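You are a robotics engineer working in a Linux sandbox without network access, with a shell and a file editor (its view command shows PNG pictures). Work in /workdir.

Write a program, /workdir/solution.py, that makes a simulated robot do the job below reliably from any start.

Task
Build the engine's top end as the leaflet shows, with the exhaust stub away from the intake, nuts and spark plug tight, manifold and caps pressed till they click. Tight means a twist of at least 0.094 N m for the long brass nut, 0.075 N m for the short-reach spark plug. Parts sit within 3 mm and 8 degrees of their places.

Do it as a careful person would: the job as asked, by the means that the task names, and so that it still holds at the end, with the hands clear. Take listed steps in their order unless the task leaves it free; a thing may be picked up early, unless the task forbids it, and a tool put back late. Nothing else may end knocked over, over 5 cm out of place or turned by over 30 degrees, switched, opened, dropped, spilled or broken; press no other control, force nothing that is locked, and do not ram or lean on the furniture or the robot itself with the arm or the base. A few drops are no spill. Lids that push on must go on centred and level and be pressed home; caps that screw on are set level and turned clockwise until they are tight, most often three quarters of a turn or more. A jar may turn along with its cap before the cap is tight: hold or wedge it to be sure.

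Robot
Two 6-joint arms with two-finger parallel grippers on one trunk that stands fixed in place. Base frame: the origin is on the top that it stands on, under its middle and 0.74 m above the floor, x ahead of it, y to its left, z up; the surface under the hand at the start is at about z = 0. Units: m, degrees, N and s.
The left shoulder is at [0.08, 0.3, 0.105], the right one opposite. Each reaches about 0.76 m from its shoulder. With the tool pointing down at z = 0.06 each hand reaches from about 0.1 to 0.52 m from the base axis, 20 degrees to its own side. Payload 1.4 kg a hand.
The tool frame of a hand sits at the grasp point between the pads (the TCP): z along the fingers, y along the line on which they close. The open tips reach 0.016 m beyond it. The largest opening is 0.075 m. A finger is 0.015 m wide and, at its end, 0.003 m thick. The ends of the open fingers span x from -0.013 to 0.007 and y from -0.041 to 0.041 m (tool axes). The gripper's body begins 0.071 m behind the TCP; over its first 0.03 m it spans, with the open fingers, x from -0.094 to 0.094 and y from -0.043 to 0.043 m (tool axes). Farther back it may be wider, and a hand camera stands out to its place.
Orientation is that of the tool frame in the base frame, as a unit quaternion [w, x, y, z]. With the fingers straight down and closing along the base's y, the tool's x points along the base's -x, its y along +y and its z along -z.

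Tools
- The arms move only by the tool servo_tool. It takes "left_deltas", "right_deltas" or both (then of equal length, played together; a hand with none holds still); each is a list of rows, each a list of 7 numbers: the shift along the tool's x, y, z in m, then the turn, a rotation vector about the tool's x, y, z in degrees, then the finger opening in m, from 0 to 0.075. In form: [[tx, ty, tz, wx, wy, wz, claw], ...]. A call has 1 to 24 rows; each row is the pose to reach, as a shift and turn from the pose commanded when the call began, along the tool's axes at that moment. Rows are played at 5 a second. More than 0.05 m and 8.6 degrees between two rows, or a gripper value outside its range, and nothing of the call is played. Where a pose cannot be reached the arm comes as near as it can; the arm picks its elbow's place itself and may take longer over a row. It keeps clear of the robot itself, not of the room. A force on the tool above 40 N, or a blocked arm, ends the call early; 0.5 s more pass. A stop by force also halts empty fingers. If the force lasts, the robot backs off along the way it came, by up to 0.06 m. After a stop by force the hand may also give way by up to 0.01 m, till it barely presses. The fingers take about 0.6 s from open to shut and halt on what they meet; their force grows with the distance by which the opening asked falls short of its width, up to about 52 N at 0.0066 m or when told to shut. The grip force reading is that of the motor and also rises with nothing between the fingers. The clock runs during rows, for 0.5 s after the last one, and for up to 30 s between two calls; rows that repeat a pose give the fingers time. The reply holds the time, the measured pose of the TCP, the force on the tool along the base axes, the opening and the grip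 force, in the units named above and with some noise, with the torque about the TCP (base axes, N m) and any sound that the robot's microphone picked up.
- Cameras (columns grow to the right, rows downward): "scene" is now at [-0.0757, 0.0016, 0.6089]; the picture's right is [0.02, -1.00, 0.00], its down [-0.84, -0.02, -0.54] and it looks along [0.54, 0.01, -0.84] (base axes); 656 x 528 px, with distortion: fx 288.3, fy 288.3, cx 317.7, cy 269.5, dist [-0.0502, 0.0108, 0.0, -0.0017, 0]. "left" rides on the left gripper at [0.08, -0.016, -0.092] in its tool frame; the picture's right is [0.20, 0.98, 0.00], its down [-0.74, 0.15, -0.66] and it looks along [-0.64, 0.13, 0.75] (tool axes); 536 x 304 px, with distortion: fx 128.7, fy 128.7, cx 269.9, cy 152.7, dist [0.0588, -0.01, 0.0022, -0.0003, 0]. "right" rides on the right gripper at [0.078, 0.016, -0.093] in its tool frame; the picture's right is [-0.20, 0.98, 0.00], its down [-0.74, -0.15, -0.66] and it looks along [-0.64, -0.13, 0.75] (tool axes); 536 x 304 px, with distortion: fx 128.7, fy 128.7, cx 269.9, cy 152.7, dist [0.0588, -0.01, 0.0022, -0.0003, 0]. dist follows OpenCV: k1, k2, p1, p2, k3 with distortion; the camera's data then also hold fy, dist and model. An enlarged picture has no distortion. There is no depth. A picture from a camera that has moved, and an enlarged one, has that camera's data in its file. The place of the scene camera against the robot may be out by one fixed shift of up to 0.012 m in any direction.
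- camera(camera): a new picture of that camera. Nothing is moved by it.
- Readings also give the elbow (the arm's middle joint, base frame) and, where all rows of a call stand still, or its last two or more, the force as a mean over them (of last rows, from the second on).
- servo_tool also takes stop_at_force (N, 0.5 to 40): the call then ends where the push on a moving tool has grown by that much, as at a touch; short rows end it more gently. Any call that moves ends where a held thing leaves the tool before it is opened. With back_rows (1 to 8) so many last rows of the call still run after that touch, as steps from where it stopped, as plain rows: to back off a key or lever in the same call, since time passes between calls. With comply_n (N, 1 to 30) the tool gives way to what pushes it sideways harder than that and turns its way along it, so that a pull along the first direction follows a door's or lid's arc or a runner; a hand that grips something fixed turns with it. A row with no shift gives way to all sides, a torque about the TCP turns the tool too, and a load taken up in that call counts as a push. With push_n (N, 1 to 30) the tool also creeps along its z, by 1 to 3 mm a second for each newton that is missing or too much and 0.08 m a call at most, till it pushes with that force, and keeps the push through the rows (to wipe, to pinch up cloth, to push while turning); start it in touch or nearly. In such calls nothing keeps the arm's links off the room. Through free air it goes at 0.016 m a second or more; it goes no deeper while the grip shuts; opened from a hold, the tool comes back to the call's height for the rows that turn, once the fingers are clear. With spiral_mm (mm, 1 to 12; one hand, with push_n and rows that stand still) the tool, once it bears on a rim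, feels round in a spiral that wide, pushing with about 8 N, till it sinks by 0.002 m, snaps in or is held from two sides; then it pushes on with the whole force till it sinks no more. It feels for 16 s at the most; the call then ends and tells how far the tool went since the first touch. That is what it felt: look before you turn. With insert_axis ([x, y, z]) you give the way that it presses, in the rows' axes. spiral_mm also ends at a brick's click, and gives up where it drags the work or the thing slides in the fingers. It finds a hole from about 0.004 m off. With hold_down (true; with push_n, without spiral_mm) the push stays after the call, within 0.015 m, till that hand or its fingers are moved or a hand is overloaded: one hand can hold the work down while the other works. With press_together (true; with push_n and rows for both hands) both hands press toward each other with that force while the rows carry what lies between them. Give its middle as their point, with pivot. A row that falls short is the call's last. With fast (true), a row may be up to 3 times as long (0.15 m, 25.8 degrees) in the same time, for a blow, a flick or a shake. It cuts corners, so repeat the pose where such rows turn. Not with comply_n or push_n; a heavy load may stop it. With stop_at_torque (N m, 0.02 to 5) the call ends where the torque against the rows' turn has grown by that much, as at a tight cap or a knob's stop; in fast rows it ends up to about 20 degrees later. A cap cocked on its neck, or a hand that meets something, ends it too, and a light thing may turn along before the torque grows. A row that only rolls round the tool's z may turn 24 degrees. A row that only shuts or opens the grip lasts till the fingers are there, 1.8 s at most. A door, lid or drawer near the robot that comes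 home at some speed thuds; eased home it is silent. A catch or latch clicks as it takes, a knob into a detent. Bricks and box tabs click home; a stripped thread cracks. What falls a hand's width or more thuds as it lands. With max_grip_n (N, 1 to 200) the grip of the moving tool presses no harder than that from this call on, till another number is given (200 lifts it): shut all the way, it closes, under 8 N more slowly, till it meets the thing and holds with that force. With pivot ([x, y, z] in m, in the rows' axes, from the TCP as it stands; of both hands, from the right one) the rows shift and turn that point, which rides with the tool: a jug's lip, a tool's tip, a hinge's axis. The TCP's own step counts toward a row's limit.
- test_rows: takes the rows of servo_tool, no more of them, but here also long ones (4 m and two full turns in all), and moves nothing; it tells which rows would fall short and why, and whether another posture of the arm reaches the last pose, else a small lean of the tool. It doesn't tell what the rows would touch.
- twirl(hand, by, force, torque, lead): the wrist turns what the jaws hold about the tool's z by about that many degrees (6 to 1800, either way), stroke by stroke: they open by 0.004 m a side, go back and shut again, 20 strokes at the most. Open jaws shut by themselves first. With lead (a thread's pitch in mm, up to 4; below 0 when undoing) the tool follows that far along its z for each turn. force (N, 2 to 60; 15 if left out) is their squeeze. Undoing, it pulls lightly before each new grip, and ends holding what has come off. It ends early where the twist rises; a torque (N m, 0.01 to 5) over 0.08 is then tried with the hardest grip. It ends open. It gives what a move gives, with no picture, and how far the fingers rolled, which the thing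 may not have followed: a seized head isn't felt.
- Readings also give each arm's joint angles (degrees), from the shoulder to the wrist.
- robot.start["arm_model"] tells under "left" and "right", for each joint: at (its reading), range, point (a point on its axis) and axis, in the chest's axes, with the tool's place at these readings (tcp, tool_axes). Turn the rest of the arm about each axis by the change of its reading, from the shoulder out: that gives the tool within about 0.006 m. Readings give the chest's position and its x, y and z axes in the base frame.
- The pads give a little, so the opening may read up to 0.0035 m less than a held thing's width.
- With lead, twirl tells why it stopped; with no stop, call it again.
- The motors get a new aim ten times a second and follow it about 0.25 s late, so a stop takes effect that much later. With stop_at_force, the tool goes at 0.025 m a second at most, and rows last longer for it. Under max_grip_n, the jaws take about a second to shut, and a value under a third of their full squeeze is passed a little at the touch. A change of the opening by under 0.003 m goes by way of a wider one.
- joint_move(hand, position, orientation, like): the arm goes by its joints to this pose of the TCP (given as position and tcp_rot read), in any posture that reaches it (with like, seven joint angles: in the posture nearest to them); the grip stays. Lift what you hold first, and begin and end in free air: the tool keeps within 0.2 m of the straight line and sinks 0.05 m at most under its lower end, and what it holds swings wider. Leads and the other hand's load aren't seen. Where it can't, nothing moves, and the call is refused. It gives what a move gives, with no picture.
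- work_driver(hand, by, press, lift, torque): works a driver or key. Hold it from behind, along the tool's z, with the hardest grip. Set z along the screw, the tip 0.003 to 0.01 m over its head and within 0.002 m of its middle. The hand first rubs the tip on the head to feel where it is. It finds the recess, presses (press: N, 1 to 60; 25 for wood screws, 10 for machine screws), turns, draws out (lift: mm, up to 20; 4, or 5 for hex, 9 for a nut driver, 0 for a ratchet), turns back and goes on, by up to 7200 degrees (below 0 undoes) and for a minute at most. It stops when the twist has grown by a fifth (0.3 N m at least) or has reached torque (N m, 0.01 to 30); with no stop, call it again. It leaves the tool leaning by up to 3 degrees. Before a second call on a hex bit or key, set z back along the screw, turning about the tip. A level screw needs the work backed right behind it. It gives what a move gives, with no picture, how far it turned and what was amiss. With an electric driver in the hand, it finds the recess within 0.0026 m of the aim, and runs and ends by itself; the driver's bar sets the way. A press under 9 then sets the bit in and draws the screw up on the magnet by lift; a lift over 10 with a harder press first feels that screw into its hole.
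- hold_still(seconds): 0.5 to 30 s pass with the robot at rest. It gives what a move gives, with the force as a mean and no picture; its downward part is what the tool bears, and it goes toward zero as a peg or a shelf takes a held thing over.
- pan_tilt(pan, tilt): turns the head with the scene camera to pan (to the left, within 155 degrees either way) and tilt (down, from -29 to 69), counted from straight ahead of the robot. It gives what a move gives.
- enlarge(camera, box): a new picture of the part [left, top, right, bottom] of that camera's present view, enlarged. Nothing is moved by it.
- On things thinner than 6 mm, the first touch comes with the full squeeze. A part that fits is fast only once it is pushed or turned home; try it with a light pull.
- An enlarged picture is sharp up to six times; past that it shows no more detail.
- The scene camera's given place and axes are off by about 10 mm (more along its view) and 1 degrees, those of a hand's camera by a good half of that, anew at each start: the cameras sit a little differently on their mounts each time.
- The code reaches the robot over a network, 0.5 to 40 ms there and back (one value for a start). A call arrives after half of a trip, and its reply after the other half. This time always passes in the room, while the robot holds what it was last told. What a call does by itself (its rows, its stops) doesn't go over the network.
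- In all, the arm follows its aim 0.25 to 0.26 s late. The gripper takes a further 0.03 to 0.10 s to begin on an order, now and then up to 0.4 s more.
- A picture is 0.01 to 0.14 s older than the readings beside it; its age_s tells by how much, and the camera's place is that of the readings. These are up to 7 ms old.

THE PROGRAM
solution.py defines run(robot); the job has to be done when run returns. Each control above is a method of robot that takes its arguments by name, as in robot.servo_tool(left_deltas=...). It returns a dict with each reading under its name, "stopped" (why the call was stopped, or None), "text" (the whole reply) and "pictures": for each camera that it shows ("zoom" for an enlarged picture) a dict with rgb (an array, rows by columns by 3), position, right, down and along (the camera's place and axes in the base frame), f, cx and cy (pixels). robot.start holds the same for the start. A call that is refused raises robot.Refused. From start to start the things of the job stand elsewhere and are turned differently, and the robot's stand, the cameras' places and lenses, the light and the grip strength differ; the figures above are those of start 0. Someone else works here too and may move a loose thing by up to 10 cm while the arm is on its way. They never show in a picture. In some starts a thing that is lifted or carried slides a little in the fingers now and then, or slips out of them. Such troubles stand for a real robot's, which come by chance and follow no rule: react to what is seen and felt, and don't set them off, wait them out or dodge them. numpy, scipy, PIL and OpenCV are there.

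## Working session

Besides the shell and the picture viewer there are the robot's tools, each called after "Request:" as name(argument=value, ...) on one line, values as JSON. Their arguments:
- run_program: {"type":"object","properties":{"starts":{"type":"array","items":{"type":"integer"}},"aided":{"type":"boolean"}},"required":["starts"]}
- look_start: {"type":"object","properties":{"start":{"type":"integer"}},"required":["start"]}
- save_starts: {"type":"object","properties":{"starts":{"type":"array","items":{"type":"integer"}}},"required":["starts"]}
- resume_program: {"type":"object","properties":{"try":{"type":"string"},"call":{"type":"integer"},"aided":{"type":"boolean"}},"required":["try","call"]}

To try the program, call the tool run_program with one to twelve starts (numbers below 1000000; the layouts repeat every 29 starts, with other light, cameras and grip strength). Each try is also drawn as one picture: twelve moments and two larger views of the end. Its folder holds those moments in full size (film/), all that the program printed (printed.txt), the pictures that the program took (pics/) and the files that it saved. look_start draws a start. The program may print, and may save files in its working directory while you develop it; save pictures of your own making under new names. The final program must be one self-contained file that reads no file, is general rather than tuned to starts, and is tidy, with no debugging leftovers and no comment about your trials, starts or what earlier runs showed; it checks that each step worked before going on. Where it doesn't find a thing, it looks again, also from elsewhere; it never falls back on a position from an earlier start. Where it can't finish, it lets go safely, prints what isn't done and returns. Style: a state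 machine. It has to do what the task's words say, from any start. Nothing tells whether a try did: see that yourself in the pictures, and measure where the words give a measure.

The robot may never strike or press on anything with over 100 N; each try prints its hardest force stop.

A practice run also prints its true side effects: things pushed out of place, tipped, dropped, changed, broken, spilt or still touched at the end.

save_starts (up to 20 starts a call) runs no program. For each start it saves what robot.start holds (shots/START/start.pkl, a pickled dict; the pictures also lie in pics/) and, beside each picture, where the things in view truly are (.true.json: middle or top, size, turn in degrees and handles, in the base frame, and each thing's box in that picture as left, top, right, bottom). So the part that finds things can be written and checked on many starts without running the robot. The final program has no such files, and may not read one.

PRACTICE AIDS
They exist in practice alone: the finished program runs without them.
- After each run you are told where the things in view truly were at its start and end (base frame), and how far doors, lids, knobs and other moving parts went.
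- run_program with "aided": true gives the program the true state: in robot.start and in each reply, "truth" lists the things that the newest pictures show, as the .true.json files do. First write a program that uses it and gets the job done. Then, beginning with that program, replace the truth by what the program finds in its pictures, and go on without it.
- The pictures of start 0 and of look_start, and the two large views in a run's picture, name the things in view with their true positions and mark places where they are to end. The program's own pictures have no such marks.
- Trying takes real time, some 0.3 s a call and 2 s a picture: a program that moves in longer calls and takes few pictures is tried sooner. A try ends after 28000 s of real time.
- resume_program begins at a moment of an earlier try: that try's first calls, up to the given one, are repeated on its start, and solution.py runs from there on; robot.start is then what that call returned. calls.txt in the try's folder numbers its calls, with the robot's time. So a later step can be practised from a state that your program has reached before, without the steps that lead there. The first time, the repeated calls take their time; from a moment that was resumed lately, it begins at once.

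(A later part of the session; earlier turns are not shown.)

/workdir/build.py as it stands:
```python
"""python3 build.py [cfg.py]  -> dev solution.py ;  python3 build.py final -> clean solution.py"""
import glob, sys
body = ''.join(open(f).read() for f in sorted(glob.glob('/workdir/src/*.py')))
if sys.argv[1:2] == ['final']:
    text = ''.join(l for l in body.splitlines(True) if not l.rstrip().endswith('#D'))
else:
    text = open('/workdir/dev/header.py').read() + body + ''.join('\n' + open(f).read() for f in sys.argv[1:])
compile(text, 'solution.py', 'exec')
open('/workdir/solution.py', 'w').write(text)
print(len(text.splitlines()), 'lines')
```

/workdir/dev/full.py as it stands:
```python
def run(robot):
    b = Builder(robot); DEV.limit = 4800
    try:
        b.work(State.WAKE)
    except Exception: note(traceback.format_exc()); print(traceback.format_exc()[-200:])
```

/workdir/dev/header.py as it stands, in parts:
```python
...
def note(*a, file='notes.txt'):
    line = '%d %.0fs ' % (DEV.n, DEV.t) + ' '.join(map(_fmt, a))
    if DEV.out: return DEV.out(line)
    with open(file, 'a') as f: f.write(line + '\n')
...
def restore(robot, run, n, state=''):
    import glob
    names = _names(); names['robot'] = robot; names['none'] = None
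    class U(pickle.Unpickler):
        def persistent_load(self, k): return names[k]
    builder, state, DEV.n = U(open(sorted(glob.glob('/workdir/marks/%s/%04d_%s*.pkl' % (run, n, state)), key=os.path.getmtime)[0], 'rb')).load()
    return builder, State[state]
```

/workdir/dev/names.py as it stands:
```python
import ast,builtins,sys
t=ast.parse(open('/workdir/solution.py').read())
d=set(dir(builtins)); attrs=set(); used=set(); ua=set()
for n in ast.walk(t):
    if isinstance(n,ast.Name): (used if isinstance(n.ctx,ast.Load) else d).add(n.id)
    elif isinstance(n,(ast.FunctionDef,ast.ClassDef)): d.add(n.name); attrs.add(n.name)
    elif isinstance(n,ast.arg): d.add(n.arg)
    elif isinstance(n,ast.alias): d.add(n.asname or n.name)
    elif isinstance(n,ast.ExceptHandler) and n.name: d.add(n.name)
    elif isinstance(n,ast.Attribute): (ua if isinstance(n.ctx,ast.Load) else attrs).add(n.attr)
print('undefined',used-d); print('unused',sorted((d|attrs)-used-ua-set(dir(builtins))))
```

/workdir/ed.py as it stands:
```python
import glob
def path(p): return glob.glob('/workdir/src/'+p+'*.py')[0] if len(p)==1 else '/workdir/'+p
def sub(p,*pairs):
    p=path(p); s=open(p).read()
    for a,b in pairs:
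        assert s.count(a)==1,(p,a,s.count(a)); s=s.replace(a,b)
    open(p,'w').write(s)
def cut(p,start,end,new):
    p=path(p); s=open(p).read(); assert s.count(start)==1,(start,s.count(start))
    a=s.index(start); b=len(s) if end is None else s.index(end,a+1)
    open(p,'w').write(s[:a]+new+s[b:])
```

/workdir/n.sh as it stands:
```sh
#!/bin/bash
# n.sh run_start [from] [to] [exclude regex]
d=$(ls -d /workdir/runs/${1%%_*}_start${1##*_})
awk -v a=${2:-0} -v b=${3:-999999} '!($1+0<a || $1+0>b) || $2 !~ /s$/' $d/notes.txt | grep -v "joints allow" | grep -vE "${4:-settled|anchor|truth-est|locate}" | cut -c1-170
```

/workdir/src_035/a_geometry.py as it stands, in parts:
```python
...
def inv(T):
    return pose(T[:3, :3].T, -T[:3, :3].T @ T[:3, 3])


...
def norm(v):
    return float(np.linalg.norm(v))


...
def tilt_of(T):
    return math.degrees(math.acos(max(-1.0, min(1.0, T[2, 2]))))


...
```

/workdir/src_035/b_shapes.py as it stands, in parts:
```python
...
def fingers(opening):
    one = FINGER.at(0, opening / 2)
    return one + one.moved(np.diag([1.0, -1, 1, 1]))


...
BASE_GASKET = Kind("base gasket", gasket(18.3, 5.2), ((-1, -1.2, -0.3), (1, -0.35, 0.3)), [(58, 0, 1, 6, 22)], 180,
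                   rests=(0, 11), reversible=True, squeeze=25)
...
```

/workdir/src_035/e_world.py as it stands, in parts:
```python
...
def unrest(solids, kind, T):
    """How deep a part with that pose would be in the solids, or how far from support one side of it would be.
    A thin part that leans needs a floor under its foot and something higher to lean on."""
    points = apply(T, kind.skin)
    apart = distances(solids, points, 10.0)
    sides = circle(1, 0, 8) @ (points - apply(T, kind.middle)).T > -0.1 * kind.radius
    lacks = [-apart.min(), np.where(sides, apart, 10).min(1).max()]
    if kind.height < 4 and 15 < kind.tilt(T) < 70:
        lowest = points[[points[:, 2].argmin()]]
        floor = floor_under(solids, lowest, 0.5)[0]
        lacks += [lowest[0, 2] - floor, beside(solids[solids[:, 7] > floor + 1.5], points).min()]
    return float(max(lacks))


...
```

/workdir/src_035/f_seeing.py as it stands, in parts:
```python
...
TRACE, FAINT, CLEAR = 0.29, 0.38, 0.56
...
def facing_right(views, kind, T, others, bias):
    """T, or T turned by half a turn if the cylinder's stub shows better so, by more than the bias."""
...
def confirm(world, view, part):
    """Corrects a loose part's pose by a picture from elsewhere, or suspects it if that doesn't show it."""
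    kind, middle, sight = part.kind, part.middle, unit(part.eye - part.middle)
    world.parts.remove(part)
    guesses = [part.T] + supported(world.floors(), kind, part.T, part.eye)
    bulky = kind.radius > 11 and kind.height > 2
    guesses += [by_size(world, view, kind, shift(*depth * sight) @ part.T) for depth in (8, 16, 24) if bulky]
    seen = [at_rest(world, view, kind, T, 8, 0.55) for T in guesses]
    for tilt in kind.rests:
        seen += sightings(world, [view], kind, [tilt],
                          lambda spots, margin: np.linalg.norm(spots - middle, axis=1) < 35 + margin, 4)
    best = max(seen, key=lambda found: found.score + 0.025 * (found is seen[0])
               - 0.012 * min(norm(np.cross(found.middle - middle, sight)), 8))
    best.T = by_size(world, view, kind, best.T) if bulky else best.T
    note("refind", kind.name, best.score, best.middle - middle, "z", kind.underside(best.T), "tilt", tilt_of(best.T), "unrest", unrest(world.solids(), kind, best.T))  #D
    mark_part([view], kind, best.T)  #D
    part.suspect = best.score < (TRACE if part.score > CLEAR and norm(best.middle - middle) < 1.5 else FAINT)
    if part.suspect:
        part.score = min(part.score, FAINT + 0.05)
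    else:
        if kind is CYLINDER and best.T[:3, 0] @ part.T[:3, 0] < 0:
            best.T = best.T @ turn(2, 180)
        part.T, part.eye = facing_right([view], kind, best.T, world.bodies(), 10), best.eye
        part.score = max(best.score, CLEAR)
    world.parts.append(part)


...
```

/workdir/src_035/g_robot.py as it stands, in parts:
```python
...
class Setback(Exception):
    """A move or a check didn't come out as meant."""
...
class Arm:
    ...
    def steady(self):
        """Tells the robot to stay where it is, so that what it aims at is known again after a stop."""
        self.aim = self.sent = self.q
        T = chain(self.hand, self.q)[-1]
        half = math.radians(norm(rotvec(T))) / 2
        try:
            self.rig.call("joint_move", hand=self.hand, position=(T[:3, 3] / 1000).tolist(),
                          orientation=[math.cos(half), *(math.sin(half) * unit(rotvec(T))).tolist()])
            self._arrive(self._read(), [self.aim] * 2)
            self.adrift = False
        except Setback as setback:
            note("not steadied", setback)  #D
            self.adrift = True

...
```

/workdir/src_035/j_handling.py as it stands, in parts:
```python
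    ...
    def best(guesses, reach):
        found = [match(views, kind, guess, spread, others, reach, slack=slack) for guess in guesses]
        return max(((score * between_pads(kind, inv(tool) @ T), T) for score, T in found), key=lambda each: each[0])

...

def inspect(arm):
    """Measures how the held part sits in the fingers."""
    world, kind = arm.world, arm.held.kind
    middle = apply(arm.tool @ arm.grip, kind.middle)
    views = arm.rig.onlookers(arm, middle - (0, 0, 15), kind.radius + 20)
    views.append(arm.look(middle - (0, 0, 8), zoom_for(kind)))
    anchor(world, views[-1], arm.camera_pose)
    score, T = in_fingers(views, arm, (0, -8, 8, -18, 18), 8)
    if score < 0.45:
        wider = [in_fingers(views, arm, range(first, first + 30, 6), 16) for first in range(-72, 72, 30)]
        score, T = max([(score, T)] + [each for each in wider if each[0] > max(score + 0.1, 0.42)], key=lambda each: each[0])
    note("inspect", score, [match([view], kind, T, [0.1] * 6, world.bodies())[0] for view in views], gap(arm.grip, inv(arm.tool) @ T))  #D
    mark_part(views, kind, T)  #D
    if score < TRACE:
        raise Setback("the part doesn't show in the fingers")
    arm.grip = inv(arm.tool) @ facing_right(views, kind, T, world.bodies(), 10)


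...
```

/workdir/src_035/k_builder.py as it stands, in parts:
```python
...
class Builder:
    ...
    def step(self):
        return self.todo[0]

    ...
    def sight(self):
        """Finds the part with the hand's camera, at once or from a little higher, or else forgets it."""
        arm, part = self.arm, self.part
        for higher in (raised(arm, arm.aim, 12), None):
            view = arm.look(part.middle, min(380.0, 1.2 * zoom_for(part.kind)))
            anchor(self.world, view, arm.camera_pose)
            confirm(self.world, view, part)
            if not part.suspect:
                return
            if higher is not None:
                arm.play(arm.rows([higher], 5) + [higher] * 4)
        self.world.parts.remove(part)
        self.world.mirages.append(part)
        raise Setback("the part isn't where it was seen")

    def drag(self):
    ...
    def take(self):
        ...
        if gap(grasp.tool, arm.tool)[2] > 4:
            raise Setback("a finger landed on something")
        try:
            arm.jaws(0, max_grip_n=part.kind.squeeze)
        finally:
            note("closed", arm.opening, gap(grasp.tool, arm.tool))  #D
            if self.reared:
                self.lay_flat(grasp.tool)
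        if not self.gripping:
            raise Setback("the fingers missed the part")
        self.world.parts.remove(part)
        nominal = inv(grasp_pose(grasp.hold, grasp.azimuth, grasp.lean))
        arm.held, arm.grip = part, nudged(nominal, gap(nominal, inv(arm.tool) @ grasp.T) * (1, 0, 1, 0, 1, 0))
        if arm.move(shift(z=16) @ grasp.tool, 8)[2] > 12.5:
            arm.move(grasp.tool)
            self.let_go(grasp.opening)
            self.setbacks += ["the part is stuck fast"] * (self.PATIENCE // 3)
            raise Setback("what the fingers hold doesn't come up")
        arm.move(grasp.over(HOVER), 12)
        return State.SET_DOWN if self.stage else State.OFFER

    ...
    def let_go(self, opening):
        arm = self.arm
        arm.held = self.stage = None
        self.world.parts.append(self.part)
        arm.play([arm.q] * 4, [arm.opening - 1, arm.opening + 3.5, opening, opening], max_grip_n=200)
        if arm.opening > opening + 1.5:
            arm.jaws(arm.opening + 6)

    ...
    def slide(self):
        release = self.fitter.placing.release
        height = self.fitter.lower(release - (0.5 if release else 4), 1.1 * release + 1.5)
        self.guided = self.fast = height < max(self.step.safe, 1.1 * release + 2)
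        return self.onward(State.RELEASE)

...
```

View /workdir/tmp/a.png

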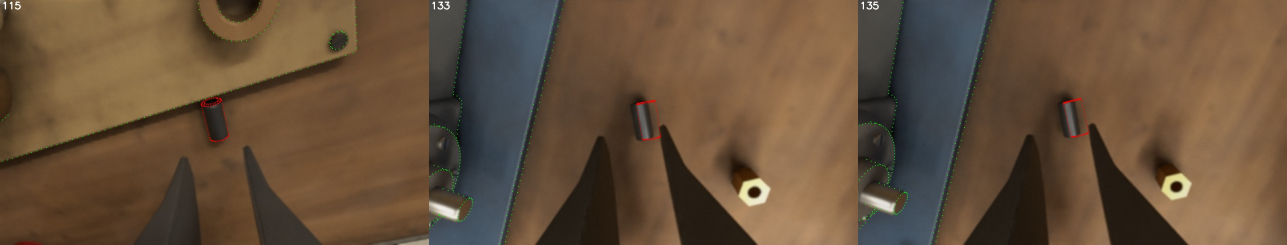

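```bash
cd /workdir && PYTHONPATH=. python3 - <<'EOF'
from ed import *
sub('e',('floor + 1.5], points).min()]','floor + 1.5], points).min(initial=10)]'))
sub('f',('norm(best.middle - middle) < 1.5 else FAINT','norm(best.middle - middle) < 3 else FAINT'))
sub('j',('''    """Measures how the held part sits in the fingers."""''','''    """Measures how the held part sits in the fingers. Gives its pose in the tool's frame."""'''),
('''    arm.grip = inv(arm.tool) @ facing_right(''','''    return inv(arm.tool) @ facing_right('''))
sub('k',('''        inspect(arm)
''','''        arm.grip = inspect(arm)
'''),
('''            except Setback as setback:
                note("SETBACK", setback)  #D
''','''            except (Setback, ValueError, ArithmeticError) as setback:
                note("SETBACK", setback, "" if isinstance(setback, Setback) else traceback.format_exc())  #D
'''),
('''        self.world.parts.remove(part)
        self.world.mirages.append(part)
        raise Setback("the part isn't where it was seen")
''','''        self.forget()

    def forget(self):
        self.world.parts.remove(self.part)
        self.world.mirages.append(self.part)
        raise Setback("the part isn't where it was seen")
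'''),
('''        if not self.gripping:
            raise Setback("the fingers missed the part")
        self.world.parts.remove(part)
        nominal''','''        if not self.gripping:
            if self.setbacks[-2:] == ["the fingers missed the part"] * 2:
                self.forget()
            raise Setback("the fingers missed the part")
        self.world.parts.remove(part)
        nominal'''),
('''        arm.held = self.stage = None
        self.world.parts.append(self.part)
''','''        arm.held = self.stage = None
        self.part.score = 1.0
        self.world.parts.append(self.part)
'''),
('''        self.guided = self.fast = height < max(self.step.safe, 1.1 * release + 2)
''','''        caught = self.step.kind is BASE_GASKET and tilt_of(self.arm.tool @ inspect(self.arm)) > 8
        self.guided = self.fast = height < max(self.step.safe, 1.1 * release + 2) and not caught
'''))
EOF
cat > dev/cfg_r.py <<'EOF'
def run(robot):
    b, state = restore(robot, '035_start41', 351, 'SLIDE')
EOF
sed -n '/^def restore/,$p' dev/header.py | head -24; ls marks/035_start41/034*.pkl marks/035_start41/035*.pkl; sed -n '344p;351,353p' runs/035_start41/calls.txt
```

```text
def restore(robot, run, n, state=''):
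    import glob
    names = _names(); names['robot'] = robot; names['none'] = None
    class U(pickle.Unpickler):
        def persistent_load(self, k): return names[k]
    builder, state, DEV.n = U(open(sorted(glob.glob('/workdir/marks/%s/%04d_%s*.pkl' % (run, n, state)), key=os.path.getmtime)[0], 'rb')).load()
    return builder, State[state]
marks/035_start41/0340_ALIGN.pkl
marks/035_start41/0343_ENTER.pkl
marks/035_start41/0344_SLIDE.pkl
marks/035_start41/0352_RELEASE.pkl
marks/035_start41/0354_CHECK.pkl
344 602.8 s servo_tool
351 610.4 s servo_tool
352 615.8 s servo_tool
353 617.1 s servo_tool
```

```bash
cd /workdir; rm dev/cfg_r.py; ls -d runs/02[5-9]*; for r in runs/02[6-9]*; do echo "== $r"; awk '/^def run\(robot\)/{s=""} {s=s"\n"$0} END{print s}' $r/solution.py | cut -c1-190 | head -24; done 2>/dev/null | head -70; ./n.sh 035_38 658 684 "anchor|settled|==|placing" | cut -c1-150; grep -E "^(66[4-7]|67[5-8]) " runs/035_start38/log.txt | grep servo | cut -c1-130
```

```text
runs/025_start10
runs/025_start11
runs/025_start3
runs/025_start33
runs/025_start38
runs/025_start39
runs/025_start4
runs/025_start9
runs/026_start38
runs/027_start38
runs/028_start9
runs/029_start38
== runs/026_start38

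def run(robot):
    b, st = restore(robot, '025_start38', 73, 'TAKE')
    def exp(self, opening):
        arm = self.arm; T0 = arm.tool
        def say(tag):
            r = self.rig.readings; note('EXP', tag, gap(T0, arm.tool), np.array(r['right_contact_force']), np.array(r['right_ft_torque']), arm.opening)
        def look():
            self.rig.call('camera', camera='right'); note('EXP truth', [(t['centre'], t['yaw'], t['tilt']) for t in DEV.truth if 'plug' in t['name']])
        for tag, F, axis, amp in (('twist+side', (0, 8, 0), 2, 25), ('rock x+side', (0, 8, 3), 0, 10), ('rock y+side', (0, 8, 3), 1, 10), ('twist+up', (0, 4, 25), 2, 25), ('side', (0, 16, 0)
            for k in range(3):
                T = arm.tool; w = np.eye(3)[axis] * amp
                piv = about(shift(*gap(T0, T)[:3]) @ T0, np.array([0, 0, 12.]))
                try:
                    arm.play(arm.rows([pushed(arm, arm.reading(piv(np.r_[0, 0, 0, s * w])), np.array(F, float)) for s in (1, -1, 1)], 20))
                except Setback as e: note('EXP', e)
                say(tag)
                if norm(gap(T0, arm.tool)[:3]) > 25: look(); raise SystemExit
            arm.play(arm.rows([arm.q], 20)); say('rest'); look()
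        raise SystemExit
    Builder.let_go = exp
    try: b.work(st)
    except SystemExit: pass
== runs/027_start38

def run(robot):
    b, st = restore(robot, '025_start38', 73, 'TAKE')
    def exp(self, opening):
        arm = self.arm; T0 = arm.tool
        def say(tag):
            r = self.rig.readings; note('EXP', tag, gap(T0, arm.tool), np.array(r['right_contact_force']), np.array(r['right_ft_torque']), arm.opening)
        def look():
            self.rig.call('camera', camera='right'); note('EXP truth', [(t['centre'], t['yaw'], t['tilt']) for t in DEV.truth if 'plug' in t['name']])
        for tag, F, axis, amp in (('rock y', (0, 3, 0), 1, 12), ('rock y+up', (0, 3, 20), 1, 12), ('push x', (18, 3, 0), 1, 1), ('push -x', (-18, 3, 0), 1, 1),('up', (0, 0, 33), 1, 4), ('sid
            for k in range(2):
                T = arm.tool; w = np.eye(3)[axis] * amp
                piv = about(shift(*gap(T0, T)[:3]) @ T0, np.array([0, 0, 12.]))
                try:
                    arm.play(arm.rows([pushed(arm, arm.reading(piv(np.r_[0, 0, 0, s * w])), np.array(F, float)) for s in (1, -1, 1)], 20))
                except Setback as e: note('EXP', e)
                say(tag)
                if norm(gap(T0, arm.tool)[:3]) > 35 or arm.opening < 3: look(); raise SystemExit
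            arm.play(arm.rows([arm.q], 20)); say('rest'); look()
        raise SystemExit
    Builder.let_go = exp
    try: b.work(st)
    except SystemExit: pass
== runs/028_start9
== runs/029_start38

def run(robot):
    b, st = restore(robot, '025_start38', 73, 'TAKE')
    def exp(self, opening):
        arm = self.arm; T0 = arm.tool
        def say(tag):
            r = self.rig.readings; note('EXP', tag, gap(T0, arm.tool), np.array(r['right_contact_force']), np.array(r['right_ft_torque']), arm.opening)
        def look():
            self.rig.call('camera', camera='right'); note('EXP truth', [(t['centre'], t['yaw'], t['tilt']) for t in DEV.truth if 'plug' in t['name']])
        arm.jaws(0, max_grip_n=200)
        look()
        for tag, F in (('up', (0, 0, 27)), ('-x', (-20, 0, 0)), ('+y', (0, 15, 0)), ('+x', (20, 0, 0))):
            for k in range(2):
                try:
                    arm.play(arm.rows([pushed(arm, arm.q, np.array(F, float))], 20, 6))
                    say(tag)
                    self.rig.call('hold_still', seconds=30)
                except Setback as e: note('EXP', e)
                say(tag); look()
                if norm(gap(T0, arm.tool)[:3]) > 35 or arm.opening < 3: raise SystemExit
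659 1348s refind spark plug 0.35 [5.42 -5.01 0.39] z 14.73 tilt 4.02 unrest 10.00
661 1351s refind spark plug 0.38 [4.69 -5.68 0.82] z 15.21 tilt 3.16 unrest 10.00
661 1351s plan 32.02 right 20 spare 14 shallow 4 slide 0 lift -61.1 bite 3.6 tips 28.1 False [-249.1 -268.8 49.5] 0.00
664 1359s closed 10.50 [-0.00 -0.57 1.10 -0.27 0.05 0.40]
667 1363s SETBACK what the fingers hold doesn't come up
668 1365s plan 34.36 right 20 spare 14 shallow 4 slide 0 lift -61.1 bite 3.6 tips 28.1 False [-249.1 -268.8 49.5] 0.00
671 1376s refind spark plug 0.44 [0.08 -0.00 -1.02] z 14.28 tilt 1.91 unrest 10.00
671 1376s plan 33.35 right 15 spare 14 shallow 4 slide 0 lift -60.4 bite 3.8 tips 28.9 False [-249.0 -268.8 48.4] 0.00
675 1385s closed 10.50 [0.55 -0.84 -0.16 -0.23 -0.05 0.56]
678 1389s SETBACK what the fingers hold doesn't come up
679 1390s plan 34.96 right 5 spare 14 shallow 4 slide 0 lift -60.8 bite 4.2 tips 37.7 False [-249.0 -268.8 48.4] 0.00
681 1402s refind spark plug 0.24 [1.84 0.43 -0.52] z 13.64 tilt 3.72 unrest 10.00
683 1404s refind spark plug 0.36 [0.63 0.04 0.34] z 14.53 tilt 3.16 unrest 10.00
683 1404s SETBACK the part isn't where it was seen
664 1359s servo_tool right 2 {'max_grip_n': 200} [56.3 -206.0 86.0] F [0.90 -1.60 0.30] M [0.30 0.12 -0.13] w 10.50 51.70 wall 290
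665 1360s servo_tool right 3 {} [56.7 -206.1 86.7] F [-4.80 -4.60 -20.1] M [0.27 0.27 -0.12] w 10.50 52.20 wall 2902 cpu 384
666 1361s servo_tool right 2 {} [57.2 -206.4 86.1] F [1.30 1.20 3.60] M [0.32 0.11 -0.15] w 10.50 52.20 wall 2903 cpu 384
667 1363s servo_tool right 4 {'max_grip_n': 200} [57.3 -206.5 85.8] F [-1.40 -1.60 -0.30] M [-0.02 0.01 0.02] w 24.10 0.00 wall 29
675 1385s servo_tool right 2 {'max_grip_n': 200} [55.7 -205.8 84.0] F [1.30 -2.00 0.80] M [0.40 0.22 -0.11] w 10.50 51.50 wall 294
676 1386s servo_tool right 3 {} [56.1 -205.4 84.6] F [-2.90 -5.30 -13.3] M [0.41 0.33 -0.09] w 10.50 52.40 wall 2947 cpu 398
677 1387s servo_tool right 2 {} [56.0 -205.4 83.8] F [2.80 -0.70 3.80] M [0.41 0.18 -0.05] w 10.50 51.80 wall 2948 cpu 398
678 1389s servo_tool right 4 {'max_grip_n': 200} [54.4 -204.7 83.8] F [1.10 -0.70 1.50] M [-0.07 0.00 0.11] w 24.10 0.00 wall 2950
```

```bash
cd /workdir && python3 build.py dev/full.py && python3 dev/names.py | head -3 && python3 -c "import solution" && wc -l solution.py && ls STOP 2>/dev/null; ls runs | tail -3; diff -r src src_035 | head -150
```

```text
2831 lines
undefined set()
unused ['__add__', '__init__', '__radd__', 'align', 'approach', 'check', 'choose', 'drag', 'extra', 'finish', 'io', 'marks', 'offer', 'peer', 'persistent_id', 'persistent_load', 'regrip', 'restore', 'screw', 'survey', 'tag', 'take', 'wake']
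2831 solution.py
035_start41
035_start45
035_start46
diff -r src/e_world.py src_035/e_world.py
142c142
<         lacks += [lowest[0, 2] - floor, beside(solids[solids[:, 7] > floor + 1.5], points).min(initial=10)]
---
>         lacks += [lowest[0, 2] - floor, beside(solids[solids[:, 7] > floor + 1.5], points).min()]
diff -r src/f_seeing.py src_035/f_seeing.py
197c197
<     part.suspect = best.score < (TRACE if part.score > CLEAR and norm(best.middle - middle) < 3 else FAINT)
---
>     part.suspect = best.score < (TRACE if part.score > CLEAR and norm(best.middle - middle) < 1.5 else FAINT)
diff -r src/j_handling.py src_035/j_handling.py
39c39
<     """Measures how the held part sits in the fingers. Gives its pose in the tool's frame."""
---
>     """Measures how the held part sits in the fingers."""
53c53
<     return inv(arm.tool) @ facing_right(views, kind, T, world.bodies(), 10)
---
>     arm.grip = inv(arm.tool) @ facing_right(views, kind, T, world.bodies(), 10)
diff -r src/k_builder.py src_035/k_builder.py
52,53c52,53
<             except (Setback, ValueError, ArithmeticError) as setback:
<                 note("SETBACK", setback, "" if isinstance(setback, Setback) else traceback.format_exc())  #D
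---
>             except Setback as setback:
>                 note("SETBACK", setback)  #D
171,175c171,172
<         self.forget()
< 
<     def forget(self):
<         self.world.parts.remove(self.part)
<         self.world.mirages.append(self.part)
---
>         self.world.parts.remove(part)
>         self.world.mirages.append(part)
223,224d219
<             if self.setbacks[-2:] == ["the fingers missed the part"] * 2:
<                 self.forget()
275d269
<         self.part.score = 1.0
300c294
<         arm.grip = inspect(arm)
---
>         inspect(arm)
325,326c319
<         caught = self.step.kind is BASE_GASKET and tilt_of(self.arm.tool @ inspect(self.arm)) > 8
<         self.guided = self.fast = height < max(self.step.safe, 1.1 * release + 2) and not caught
---
>         self.guided = self.fast = height < max(self.step.safe, 1.1 * release + 2)
```

Request:
run_program(starts=[99,107,93,94,101,102,106,109])

```text
start 99: the program ran to its end; ended at 1488 s after 847 calls; force stops 0; side effects: none; picture: runs/036_start99/film.png
truly, at the start (base frame, m): hollow dowel middle [0.244, -0.181, 0.019], turned 146.0 degrees; hollow dowel middle [0.409, -0.199, 0.004], turned -96.0 degrees; green base gasket middle [0.26, 0.236, 0.018], turned -89.0 degrees; finned cylinder middle [0.458, 0.22, 0.028], turned -72.0 degrees; copper head gasket middle [0.274, 0.333, 0.018], turned -94.0 degrees; cylinder head middle [0.269, 0.484, 0.012], turned -102.0 degrees; thick head washer middle [0.346, 0.362, 0.019], turned -91.0 degrees; thick head washer middle [0.345, 0.309, 0.019], turned -90.0 degrees; thick head washer middle [0.316, 0.251, 0.011], turned -86.0 degrees; thick head washer middle [0.345, 0.213, 0.019], turned -90.0 degrees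; reed valve middle [0.071, -0.096, 0.018], turned 14.0 degrees; long brass nut middle [0.501, -0.014, 0.009], turned 133.0 degrees; long brass nut middle [0.421, -0.026, 0.009], turned -72.0 degrees; long brass nut middle [0.399, 0.07, 0.009], turned -72.0 degrees; long brass nut middle [0.13, 0.01, 0.009], turned -114.0 degrees; short-reach spark plug middle [0.335, -0.26, 0.043], turned 43.0 degrees
truly, at the end (base frame, m): finned cylinder middle [0.309, 0.063, 0.113], turned -90.0 degrees; copper head gasket middle [0.311, 0.055, 0.142], turned 90.0 degrees; cylinder head middle [0.311, 0.055, 0.154], turned 90.0 degrees; thick head washer middle [0.331, 0.081, 0.168], turned 146.0 degrees; thick head washer middle [0.291, 0.081, 0.168], turned -35.0 degrees; thick head washer middle [0.29, 0.029, 0.168], turned -114.0 degrees; thick head washer middle [0.331, 0.029, 0.168], turned -59.0 degrees; long brass nut middle [0.29, 0.081, 0.178], turned 82.0 degrees; long brass nut middle [0.33, 0.081, 0.178], turned -163.0 degrees; long brass nut middle [0.29, 0.029, 0.178], turned -43.0 degrees; long brass nut middle [0.33, 0.029, 0.178], turned -98.0 degrees; short-reach spark plug middle [0.311, 0.055, 0.188], turned 29.0 degrees; orange suppressor cap middle [0.311, 0.055, 0.206], turned -104.0 degrees; intake manifold middle [0.31, -0.027, 0.091], turned 107.0 degrees; red dust cap middle [0.31, -0.027, 0.105], turned 88.0 degrees

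start 107: the program ran to its end; ended at 1499 s after 834 calls; force stops 0; side effects: none; picture: runs/036_start107/film.png
truly, at the start (base frame, m): hollow dowel middle [0.32, -0.417, 0.01], turned 175.0 degrees; hollow dowel middle [0.179, -0.056, 0.01], turned 134.0 degrees; green base gasket middle [0.257, 0.23, 0.018], turned -90.0 degrees; finned cylinder middle [0.436, 0.046, 0.028], turned -126.0 degrees; copper head gasket middle [0.288, 0.327, 0.016], turned -97.0 degrees; cylinder head middle [0.433, 0.317, 0.012], turned -118.0 degrees; thick head washer middle [0.345, 0.357, 0.019], turned -90.0 degrees; thick head washer middle [0.345, 0.309, 0.019], turned -90.0 degrees; thick head washer middle [0.329, 0.249, 0.011], turned -91.0 degrees; thick head washer middle [0.333, 0.213, 0.011], turned -92.0 degrees; reed valve middle [0.455, -0.096, 0.018], turned 76.0 degrees; long brass nut middle [0.312, 0.113, 0.017], turned 34.0 degrees; long brass nut middle [0.339, -0.273, 0.018], turned -162.0 degrees; long brass nut middle [0.449, -0.175, 0.009], turned -122.0 degrees; long brass nut middle [0.476, -0.287, 0.009], turned 69.0 degrees; short-reach spark plug middle [0.37, -0.326, 0.043], turned 154.0 degrees
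truly, at the end (base frame, m): hollow dowel middle [0.33, 0.029, 0.089], turned -51.0 degrees; green base gasket middle [0.31, 0.055, 0.085], turned -91.0 degrees; finned cylinder middle [0.31, 0.062, 0.113], turned -90.0 degrees; copper head gasket middle [0.31, 0.055, 0.142], turned -91.0 degrees; cylinder head middle [0.31, 0.055, 0.154], turned 89.0 degrees; thick head washer middle [0.33, 0.029, 0.168], turned 122.0 degrees; thick head washer middle [0.291, 0.081, 0.168], turned 135.0 degrees; thick head washer middle [0.33, 0.081, 0.168], turned -33.0 degrees; thick head washer middle [0.29, 0.029, 0.168], turned -160.0 degrees; reed valve middle [0.31, -0.027, 0.078], turned 90.0 degrees; long brass nut middle [0.33, 0.029, 0.178], turned 89.0 degrees; long brass nut middle [0.29, 0.029, 0.178], turned -51.0 degrees; long brass nut middle [0.29, 0.081, 0.178], turned -108.0 degrees; long brass nut middle [0.33, 0.081, 0.178], turned 126.0 degrees; short-reach spark plug middle [0.31, 0.055, 0.188], turned -90.0 degrees; orange suppressor cap middle [0.31, 0.055, 0.206], turned 84.0 degrees

start 93: the program ran to its end; ended at 1293 s after 778 calls; force stops 0; side effects: none; picture: runs/036_start93/film.png
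truly, at the start (base frame, m): hollow dowel middle [0.342, -0.332, 0.019], turned -151.0 degrees; hollow dowel middle [0.321, -0.36, 0.019], turned -40.0 degrees; green base gasket middle [0.287, 0.134, 0.018], turned -89.0 degrees; finned cylinder middle [0.461, -0.183, 0.028], turned 94.0 degrees; copper head gasket middle [0.258, 0.24, 0.018], turned -90.0 degrees; cylinder head middle [0.536, 0.256, 0.012], turned 29.0 degrees; thick head washer middle [0.345, 0.257, 0.019], turned -90.0 degrees; thick head washer middle [0.328, 0.223, 0.011], turned -89.0 degrees; thick head washer middle [0.345, 0.145, 0.019], turned -91.0 degrees; thick head washer middle [0.345, 0.115, 0.019], turned -89.0 degrees; reed valve middle [0.514, -0.316, 0.018], turned 86.0 degrees; long brass nut middle [0.135, -0.07, 0.009], turned 160.0 degrees; long brass nut middle [0.196, -0.12, 0.009], turned 23.0 degrees; long brass nut middle [0.193, -0.028, 0.009], turned 2.0 degrees; short-reach spark plug middle [0.435, -0.329, 0.034], turned -160.0 degrees; orange suppressor cap middle [0.35, -0.206, 0.022], turned 175.0 degrees
truly, at the end (base frame, m): green base gasket middle [0.311, -0.044, 0.085], turned -90.0 degrees; finned cylinder middle [0.311, -0.038, 0.113], turned -89.0 degrees; copper head gasket middle [0.31, -0.045, 0.142], turned -91.0 degrees; cylinder head middle [0.31, -0.045, 0.154], turned -91.0 degrees; thick head washer middle [0.33, -0.019, 0.168], turned -59.0 degrees; thick head washer middle [0.291, -0.071, 0.168], turned -128.0 degrees; thick head washer middle [0.33, -0.071, 0.168], turned -62.0 degrees; thick head washer middle [0.29, -0.018, 0.168], turned -65.0 degrees; long brass nut middle [0.33, -0.071, 0.178], turned 109.0 degrees; long brass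 nut middle [0.29, -0.019, 0.178], turned -8.0 degrees; long brass nut middle [0.29, -0.071, 0.178], turned 107.0 degrees; long brass nut middle [0.33, -0.019, 0.178], turned -72.0 degrees; short-reach spark plug middle [0.31, -0.045, 0.188], turned -111.0 degrees; orange suppressor cap middle [0.31, -0.045, 0.206], turned -157.0 degrees; intake manifold middle [0.31, -0.127, 0.091], turned 123.0 degrees; red dust cap middle [0.31, -0.127, 0.105], turned -39.0 degrees

start 94: the program ran to its end; ended at 1464 s after 848 calls; force stops 0; side effects: none; picture: runs/036_start94/film.png
truly, at the start (base frame, m): hollow dowel middle [0.182, -0.038, 0.01], turned -90.0 degrees; hollow dowel middle [0.148, 0.126, 0.01], turned -169.0 degrees; green base gasket middle [0.26, 0.286, 0.018], turned -87.0 degrees; finned cylinder middle [0.452, 0.245, 0.028], turned -137.0 degrees; copper head gasket middle [0.258, 0.39, 0.018], turned -90.0 degrees; cylinder head middle [0.444, 0.362, 0.012], turned 118.0 degrees; thick head washer middle [0.315, 0.412, 0.011], turned -89.0 degrees; thick head washer middle [0.333, 0.365, 0.011], turned -89.0 degrees; thick head washer middle [0.33, 0.294, 0.011], turned -93.0 degrees; thick head washer middle [0.345, 0.263, 0.019], turned -90.0 degrees; reed valve middle [0.222, -0.352, 0.018], turned -112.0 degrees; long brass nut middle [0.364, -0.338, 0.009], turned -116.0 degrees; long brass nut middle [0.294, -0.233, 0.018], turned 129.0 degrees; long brass nut middle [0.416, -0.064, 0.009], turned 77.0 degrees; long brass nut middle [0.094, -0.172, 0.009], turned -115.0 degrees; short-reach spark plug middle [0.162, 0.001, 0.034], turned -134.0 degrees
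truly, at the end (base frame, m): green base gasket middle [0.31, 0.105, 0.085], turned -89.0 degrees; finned cylinder middle [0.31, 0.113, 0.113], turned -91.0 degrees; copper head gasket middle [0.31, 0.104, 0.142], turned -90.0 degrees; cylinder head middle [0.31, 0.104, 0.154], turned 90.0 degrees; thick head washer middle [0.29, 0.131, 0.168], turned -145.0 degrees; thick head washer middle [0.29, 0.079, 0.168], turned -112.0 degrees; thick head washer middle [0.33, 0.131, 0.168], turned -70.0 degrees; thick head washer middle [0.33, 0.079, 0.168], turned -44.0 degrees; long brass nut middle [0.29, 0.131, 0.178], turned -53.0 degrees; long brass nut middle [0.33, 0.131, 0.178], turned 122.0 degrees; long brass nut middle [0.33, 0.079, 0.178], turned 83.0 degrees; long brass nut middle [0.29, 0.079, 0.178], turned -39.0 degrees; short-reach spark plug middle [0.31, 0.104, 0.188], turned -122.0 degrees; orange suppressor cap middle [0.31, 0.104, 0.206], turned -136.0 degrees; intake manifold middle [0.31, 0.023, 0.091], turned -26.0 degrees; red dust cap middle [0.31, 0.023, 0.105], turned 95.0 degrees

start 101: the program ran to its end; ended at 1280 s after 745 calls; force stops 0; side effects: none; picture: runs/036_start101/film.png
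truly, at the start (base frame, m): hollow dowel middle [0.377, -0.241, 0.01], turned 23.0 degrees; hollow dowel middle [0.055, -0.084, 0.01], turned 160.0 degrees; green base gasket middle [0.233, 0.23, 0.018], turned -91.0 degrees; finned cylinder middle [0.407, 0.186, 0.028], turned 70.0 degrees; copper head gasket middle [0.227, 0.338, 0.018], turned -93.0 degrees; cylinder head middle [0.506, 0.369, 0.012], turned 139.0 degrees; thick head washer middle [0.296, 0.351, 0.019], turned -89.0 degrees; thick head washer middle [0.295, 0.309, 0.019], turned -90.0 degrees; thick head washer middle [0.295, 0.261, 0.019], turned -90.0 degrees; thick head washer middle [0.295, 0.213, 0.019], turned -90.0 degrees; reed valve middle [0.412, -0.112, 0.018], turned -79.0 degrees; long brass nut middle [0.465, -0.367, 0.009], turned -17.0 degrees; long brass nut middle [0.329, -0.097, 0.009], turned 30.0 degrees; long brass nut middle [0.264, -0.244, 0.018], turned 127.0 degrees; long brass nut middle [0.121, 0.0, 0.009], turned 13.0 degrees; short-reach spark plug middle [0.399, 0.019, 0.034], turned -79.0 degrees
truly, at the end (base frame, m): finned cylinder middle [0.26, 0.062, 0.113], turned -90.0 degrees; copper head gasket middle [0.26, 0.055, 0.142], turned 90.0 degrees; cylinder head middle [0.26, 0.055, 0.154], turned 90.0 degrees; thick head washer middle [0.241, 0.029, 0.168], turned 125.0 degrees; thick head washer middle [0.28, 0.081, 0.168], turned 136.0 degrees; thick head washer middle [0.24, 0.081, 0.168], turned -35.0 degrees; thick head washer middle [0.281, 0.029, 0.168], turned -62.0 degrees; long brass nut middle [0.28, 0.081, 0.178], turned 7.0 degrees; long brass nut middle [0.24, 0.081, 0.178], turned -34.0 degrees; long brass nut middle [0.24, 0.029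, 0.178], turned -170.0 degrees; long brass nut middle [0.28, 0.029, 0.178], turned 13.0 degrees; short-reach spark plug middle [0.26, 0.055, 0.188], turned -135.0 degrees; orange suppressor cap middle [0.26, 0.055, 0.206], turned -13.0 degrees; intake manifold middle [0.26, -0.027, 0.091], turned -137.0 degrees; red dust cap middle [0.26, -0.027, 0.105], turned 95.0 degrees; grinding paste tin middle [0.62, -0.35, 0.025], turned -78.0 degrees

start 102: the program ran to its end; ended at 1404 s after 837 calls; force stops 0; side effects: none; picture: runs/036_start102/film.png
truly, at the start (base frame, m): hollow dowel middle [0.419, -0.326, 0.01], turned -39.0 degrees; hollow dowel middle [0.318, -0.208, 0.01], turned -155.0 degrees; green base gasket middle [0.28, 0.133, 0.018], turned -89.0 degrees; finned cylinder middle [0.171, -0.038, 0.028], turned 53.0 degrees; copper head gasket middle [0.277, 0.229, 0.018], turned -88.0 degrees; cylinder head middle [0.417, 0.083, 0.012], turned -79.0 degrees; thick head washer middle [0.345, 0.257, 0.019], turned -90.0 degrees; thick head washer middle [0.345, 0.209, 0.019], turned -90.0 degrees; thick head washer middle [0.333, 0.171, 0.011], turned -88.0 degrees; thick head washer middle [0.345, 0.113, 0.019], turned -90.0 degrees; long brass nut middle [0.488, -0.214, 0.009], turned 44.0 degrees; long brass nut middle [0.437, -0.012, 0.009], turned 148.0 degrees; long brass nut middle [0.387, -0.181, 0.009], turned 49.0 degrees; long brass nut middle [0.104, -0.119, 0.009], turned -63.0 degrees; short-reach spark plug middle [0.439, -0.112, 0.034], turned 25.0 degrees; orange suppressor cap middle [0.249, -0.093, 0.03], turned 90.0 degrees
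truly, at the end (base frame, m): green base gasket middle [0.31, -0.045, 0.085], turned -90.0 degrees; finned cylinder middle [0.31, -0.037, 0.113], turned -89.0 degrees; copper head gasket middle [0.31, -0.046, 0.142], turned -90.0 degrees; cylinder head middle [0.31, -0.046, 0.154], turned -90.0 degrees; thick head washer middle [0.33, -0.019, 0.168], turned -63.0 degrees; thick head washer middle [0.29, -0.019, 0.168], turned -61.0 degrees; thick head washer middle [0.29, -0.07, 0.168], turned -145.0 degrees; thick head washer middle [0.33, -0.071, 0.168], turned -47.0 degrees; long brass nut middle [0.29, -0.019, 0.178], turned 67.0 degrees; long brass nut middle [0.33, -0.019, 0.178], turned 38.0 degrees; long brass nut middle [0.33, -0.071, 0.178], turned 53.0 degrees; long brass nut middle [0.29, -0.071, 0.178], turned -72.0 degrees; short-reach spark plug middle [0.31, -0.046, 0.188], turned 11.0 degrees; orange suppressor cap middle [0.31, -0.046, 0.206], turned 106.0 degrees; intake manifold middle [0.31, -0.127, 0.091], turned -18.0 degrees; red dust cap middle [0.31, -0.127, 0.105], turned 140.0 degrees

start 106: the program ran to its end; ended at 1440 s after 800 calls; force stops 0; side effects: none; picture: runs/036_start106/film.png
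truly, at the start (base frame, m): hollow dowel middle [0.251, -0.176, 0.019], turned 146.0 degrees; hollow dowel middle [0.378, -0.406, 0.01], turned -143.0 degrees; green base gasket middle [0.274, 0.239, 0.018], turned -92.0 degrees; finned cylinder middle [0.444, 0.226, 0.028], turned -41.0 degrees; copper head gasket middle [0.258, 0.34, 0.018], turned -90.0 degrees; cylinder head middle [0.466, 0.34, 0.012], turned 96.0 degrees; thick head washer middle [0.332, 0.351, 0.011], turned -88.0 degrees; thick head washer middle [0.345, 0.309, 0.019], turned -90.0 degrees; thick head washer middle [0.345, 0.261, 0.019], turned -90.0 degrees; thick head washer middle [0.332, 0.223, 0.011], turned -85.0 degrees; reed valve middle [0.435, -0.151, 0.018], turned -64.0 degrees; long brass nut middle [0.458, 0.022, 0.009], turned 127.0 degrees; long brass nut middle [0.41, 0.016, 0.009], turned 54.0 degrees; long brass nut middle [0.448, -0.073, 0.009], turned -94.0 degrees; long brass nut middle [0.164, -0.127, 0.009], turned 152.0 degrees; short-reach spark plug middle [0.188, -0.078, 0.034], turned -101.0 degrees
truly, at the end (base frame, m): green base gasket middle [0.309, 0.054, 0.085], turned -90.0 degrees; finned cylinder middle [0.31, 0.063, 0.113], turned -90.0 degrees; copper head gasket middle [0.31, 0.055, 0.142], turned 90.0 degrees; cylinder head middle [0.31, 0.055, 0.154], turned 90.0 degrees; thick head washer middle [0.291, 0.029, 0.168], turned 151.0 degrees; thick head washer middle [0.29, 0.081, 0.168], turned -50.0 degrees; thick head washer middle [0.33, 0.029, 0.168], turned -51.0 degrees; thick head washer middle [0.33, 0.081, 0.168], turned -116.0 degrees; long brass nut middle [0.29, 0.081, 0.178], turned 144.0 degrees; long brass nut middle [0.33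, 0.029, 0.178], turned 87.0 degrees; long brass nut middle [0.33, 0.081, 0.178], turned -160.0 degrees; long brass nut middle [0.29, 0.029, 0.178], turned -173.0 degrees; short-reach spark plug middle [0.31, 0.055, 0.188], turned -76.0 degrees; orange suppressor cap middle [0.31, 0.055, 0.206], turned 138.0 degrees; intake manifold middle [0.31, -0.027, 0.091], turned 103.0 degrees; red dust cap middle [0.31, -0.027, 0.105], turned -158.0 degrees

start 109: the program ran to its end; ended at 1437 s after 766 calls; force stops 0; side effects: none; picture: runs/036_start109/film.png
truly, at the start (base frame, m): hollow dowel middle [0.403, 0.254, 0.01], turned 150.0 degrees; hollow dowel middle [0.265, -0.055, 0.01], turned -125.0 degrees; green base gasket middle [0.257, 0.28, 0.018], turned -90.0 degrees; finned cylinder middle [0.364, 0.514, 0.028], turned 23.0 degrees; copper head gasket middle [0.269, 0.386, 0.018], turned -93.0 degrees; cylinder head middle [0.578, 0.348, 0.012], turned 0.0 degrees; thick head washer middle [0.333, 0.42, 0.011], turned -95.0 degrees; thick head washer middle [0.335, 0.365, 0.015], turned -91.0 degrees; thick head washer middle [0.312, 0.268, 0.011], turned -94.0 degrees; thick head washer middle [0.345, 0.263, 0.019], turned -90.0 degrees; reed valve middle [0.164, 0.011, 0.018], turned 39.0 degrees; long brass nut middle [0.463, -0.206, 0.009], turned 41.0 degrees; long brass nut middle [0.167, 0.068, 0.009], turned -61.0 degrees; long brass nut middle [0.387, -0.325, 0.009], turned -77.0 degrees; long brass nut middle [0.091, 0.031, 0.009], turned 139.0 degrees; short-reach spark plug middle [0.276, 0.039, 0.042], turned 28.0 degrees
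truly, at the end (base frame, m): hollow dowel middle [0.29, 0.131, 0.089], turned -52.0 degrees; hollow dowel middle [0.33, 0.079, 0.089], turned -71.0 degrees; green base gasket middle [0.311, 0.105, 0.085], turned -91.0 degrees; finned cylinder middle [0.31, 0.112, 0.113], turned -90.0 degrees; copper head gasket middle [0.31, 0.105, 0.142], turned 90.0 degrees; cylinder head middle [0.31, 0.105, 0.154], turned -90.0 degrees; thick head washer middle [0.33, 0.131, 0.168], turned -146.0 degrees; thick head washer middle [0.29, 0.079, 0.168], turned 110.0 degrees; thick head washer middle [0.291, 0.131, 0.168], turned -97.0 degrees; thick head washer middle [0.33, 0.079, 0.168], turned -44.0 degrees; long brass nut middle [0.29, 0.079, 0.178], turned 65.0 degrees; long brass nut middle [0.33, 0.079, 0.178], turned -36.0 degrees; long brass nut middle [0.33, 0.131, 0.178], turned -53.0 degrees; long brass nut middle [0.29, 0.131, 0.178], turned 156.0 degrees; short-reach spark plug middle [0.31, 0.105, 0.188], turned -138.0 degrees; orange suppressor cap middle [0.31, 0.105, 0.206], turned 103.0 degrees
```

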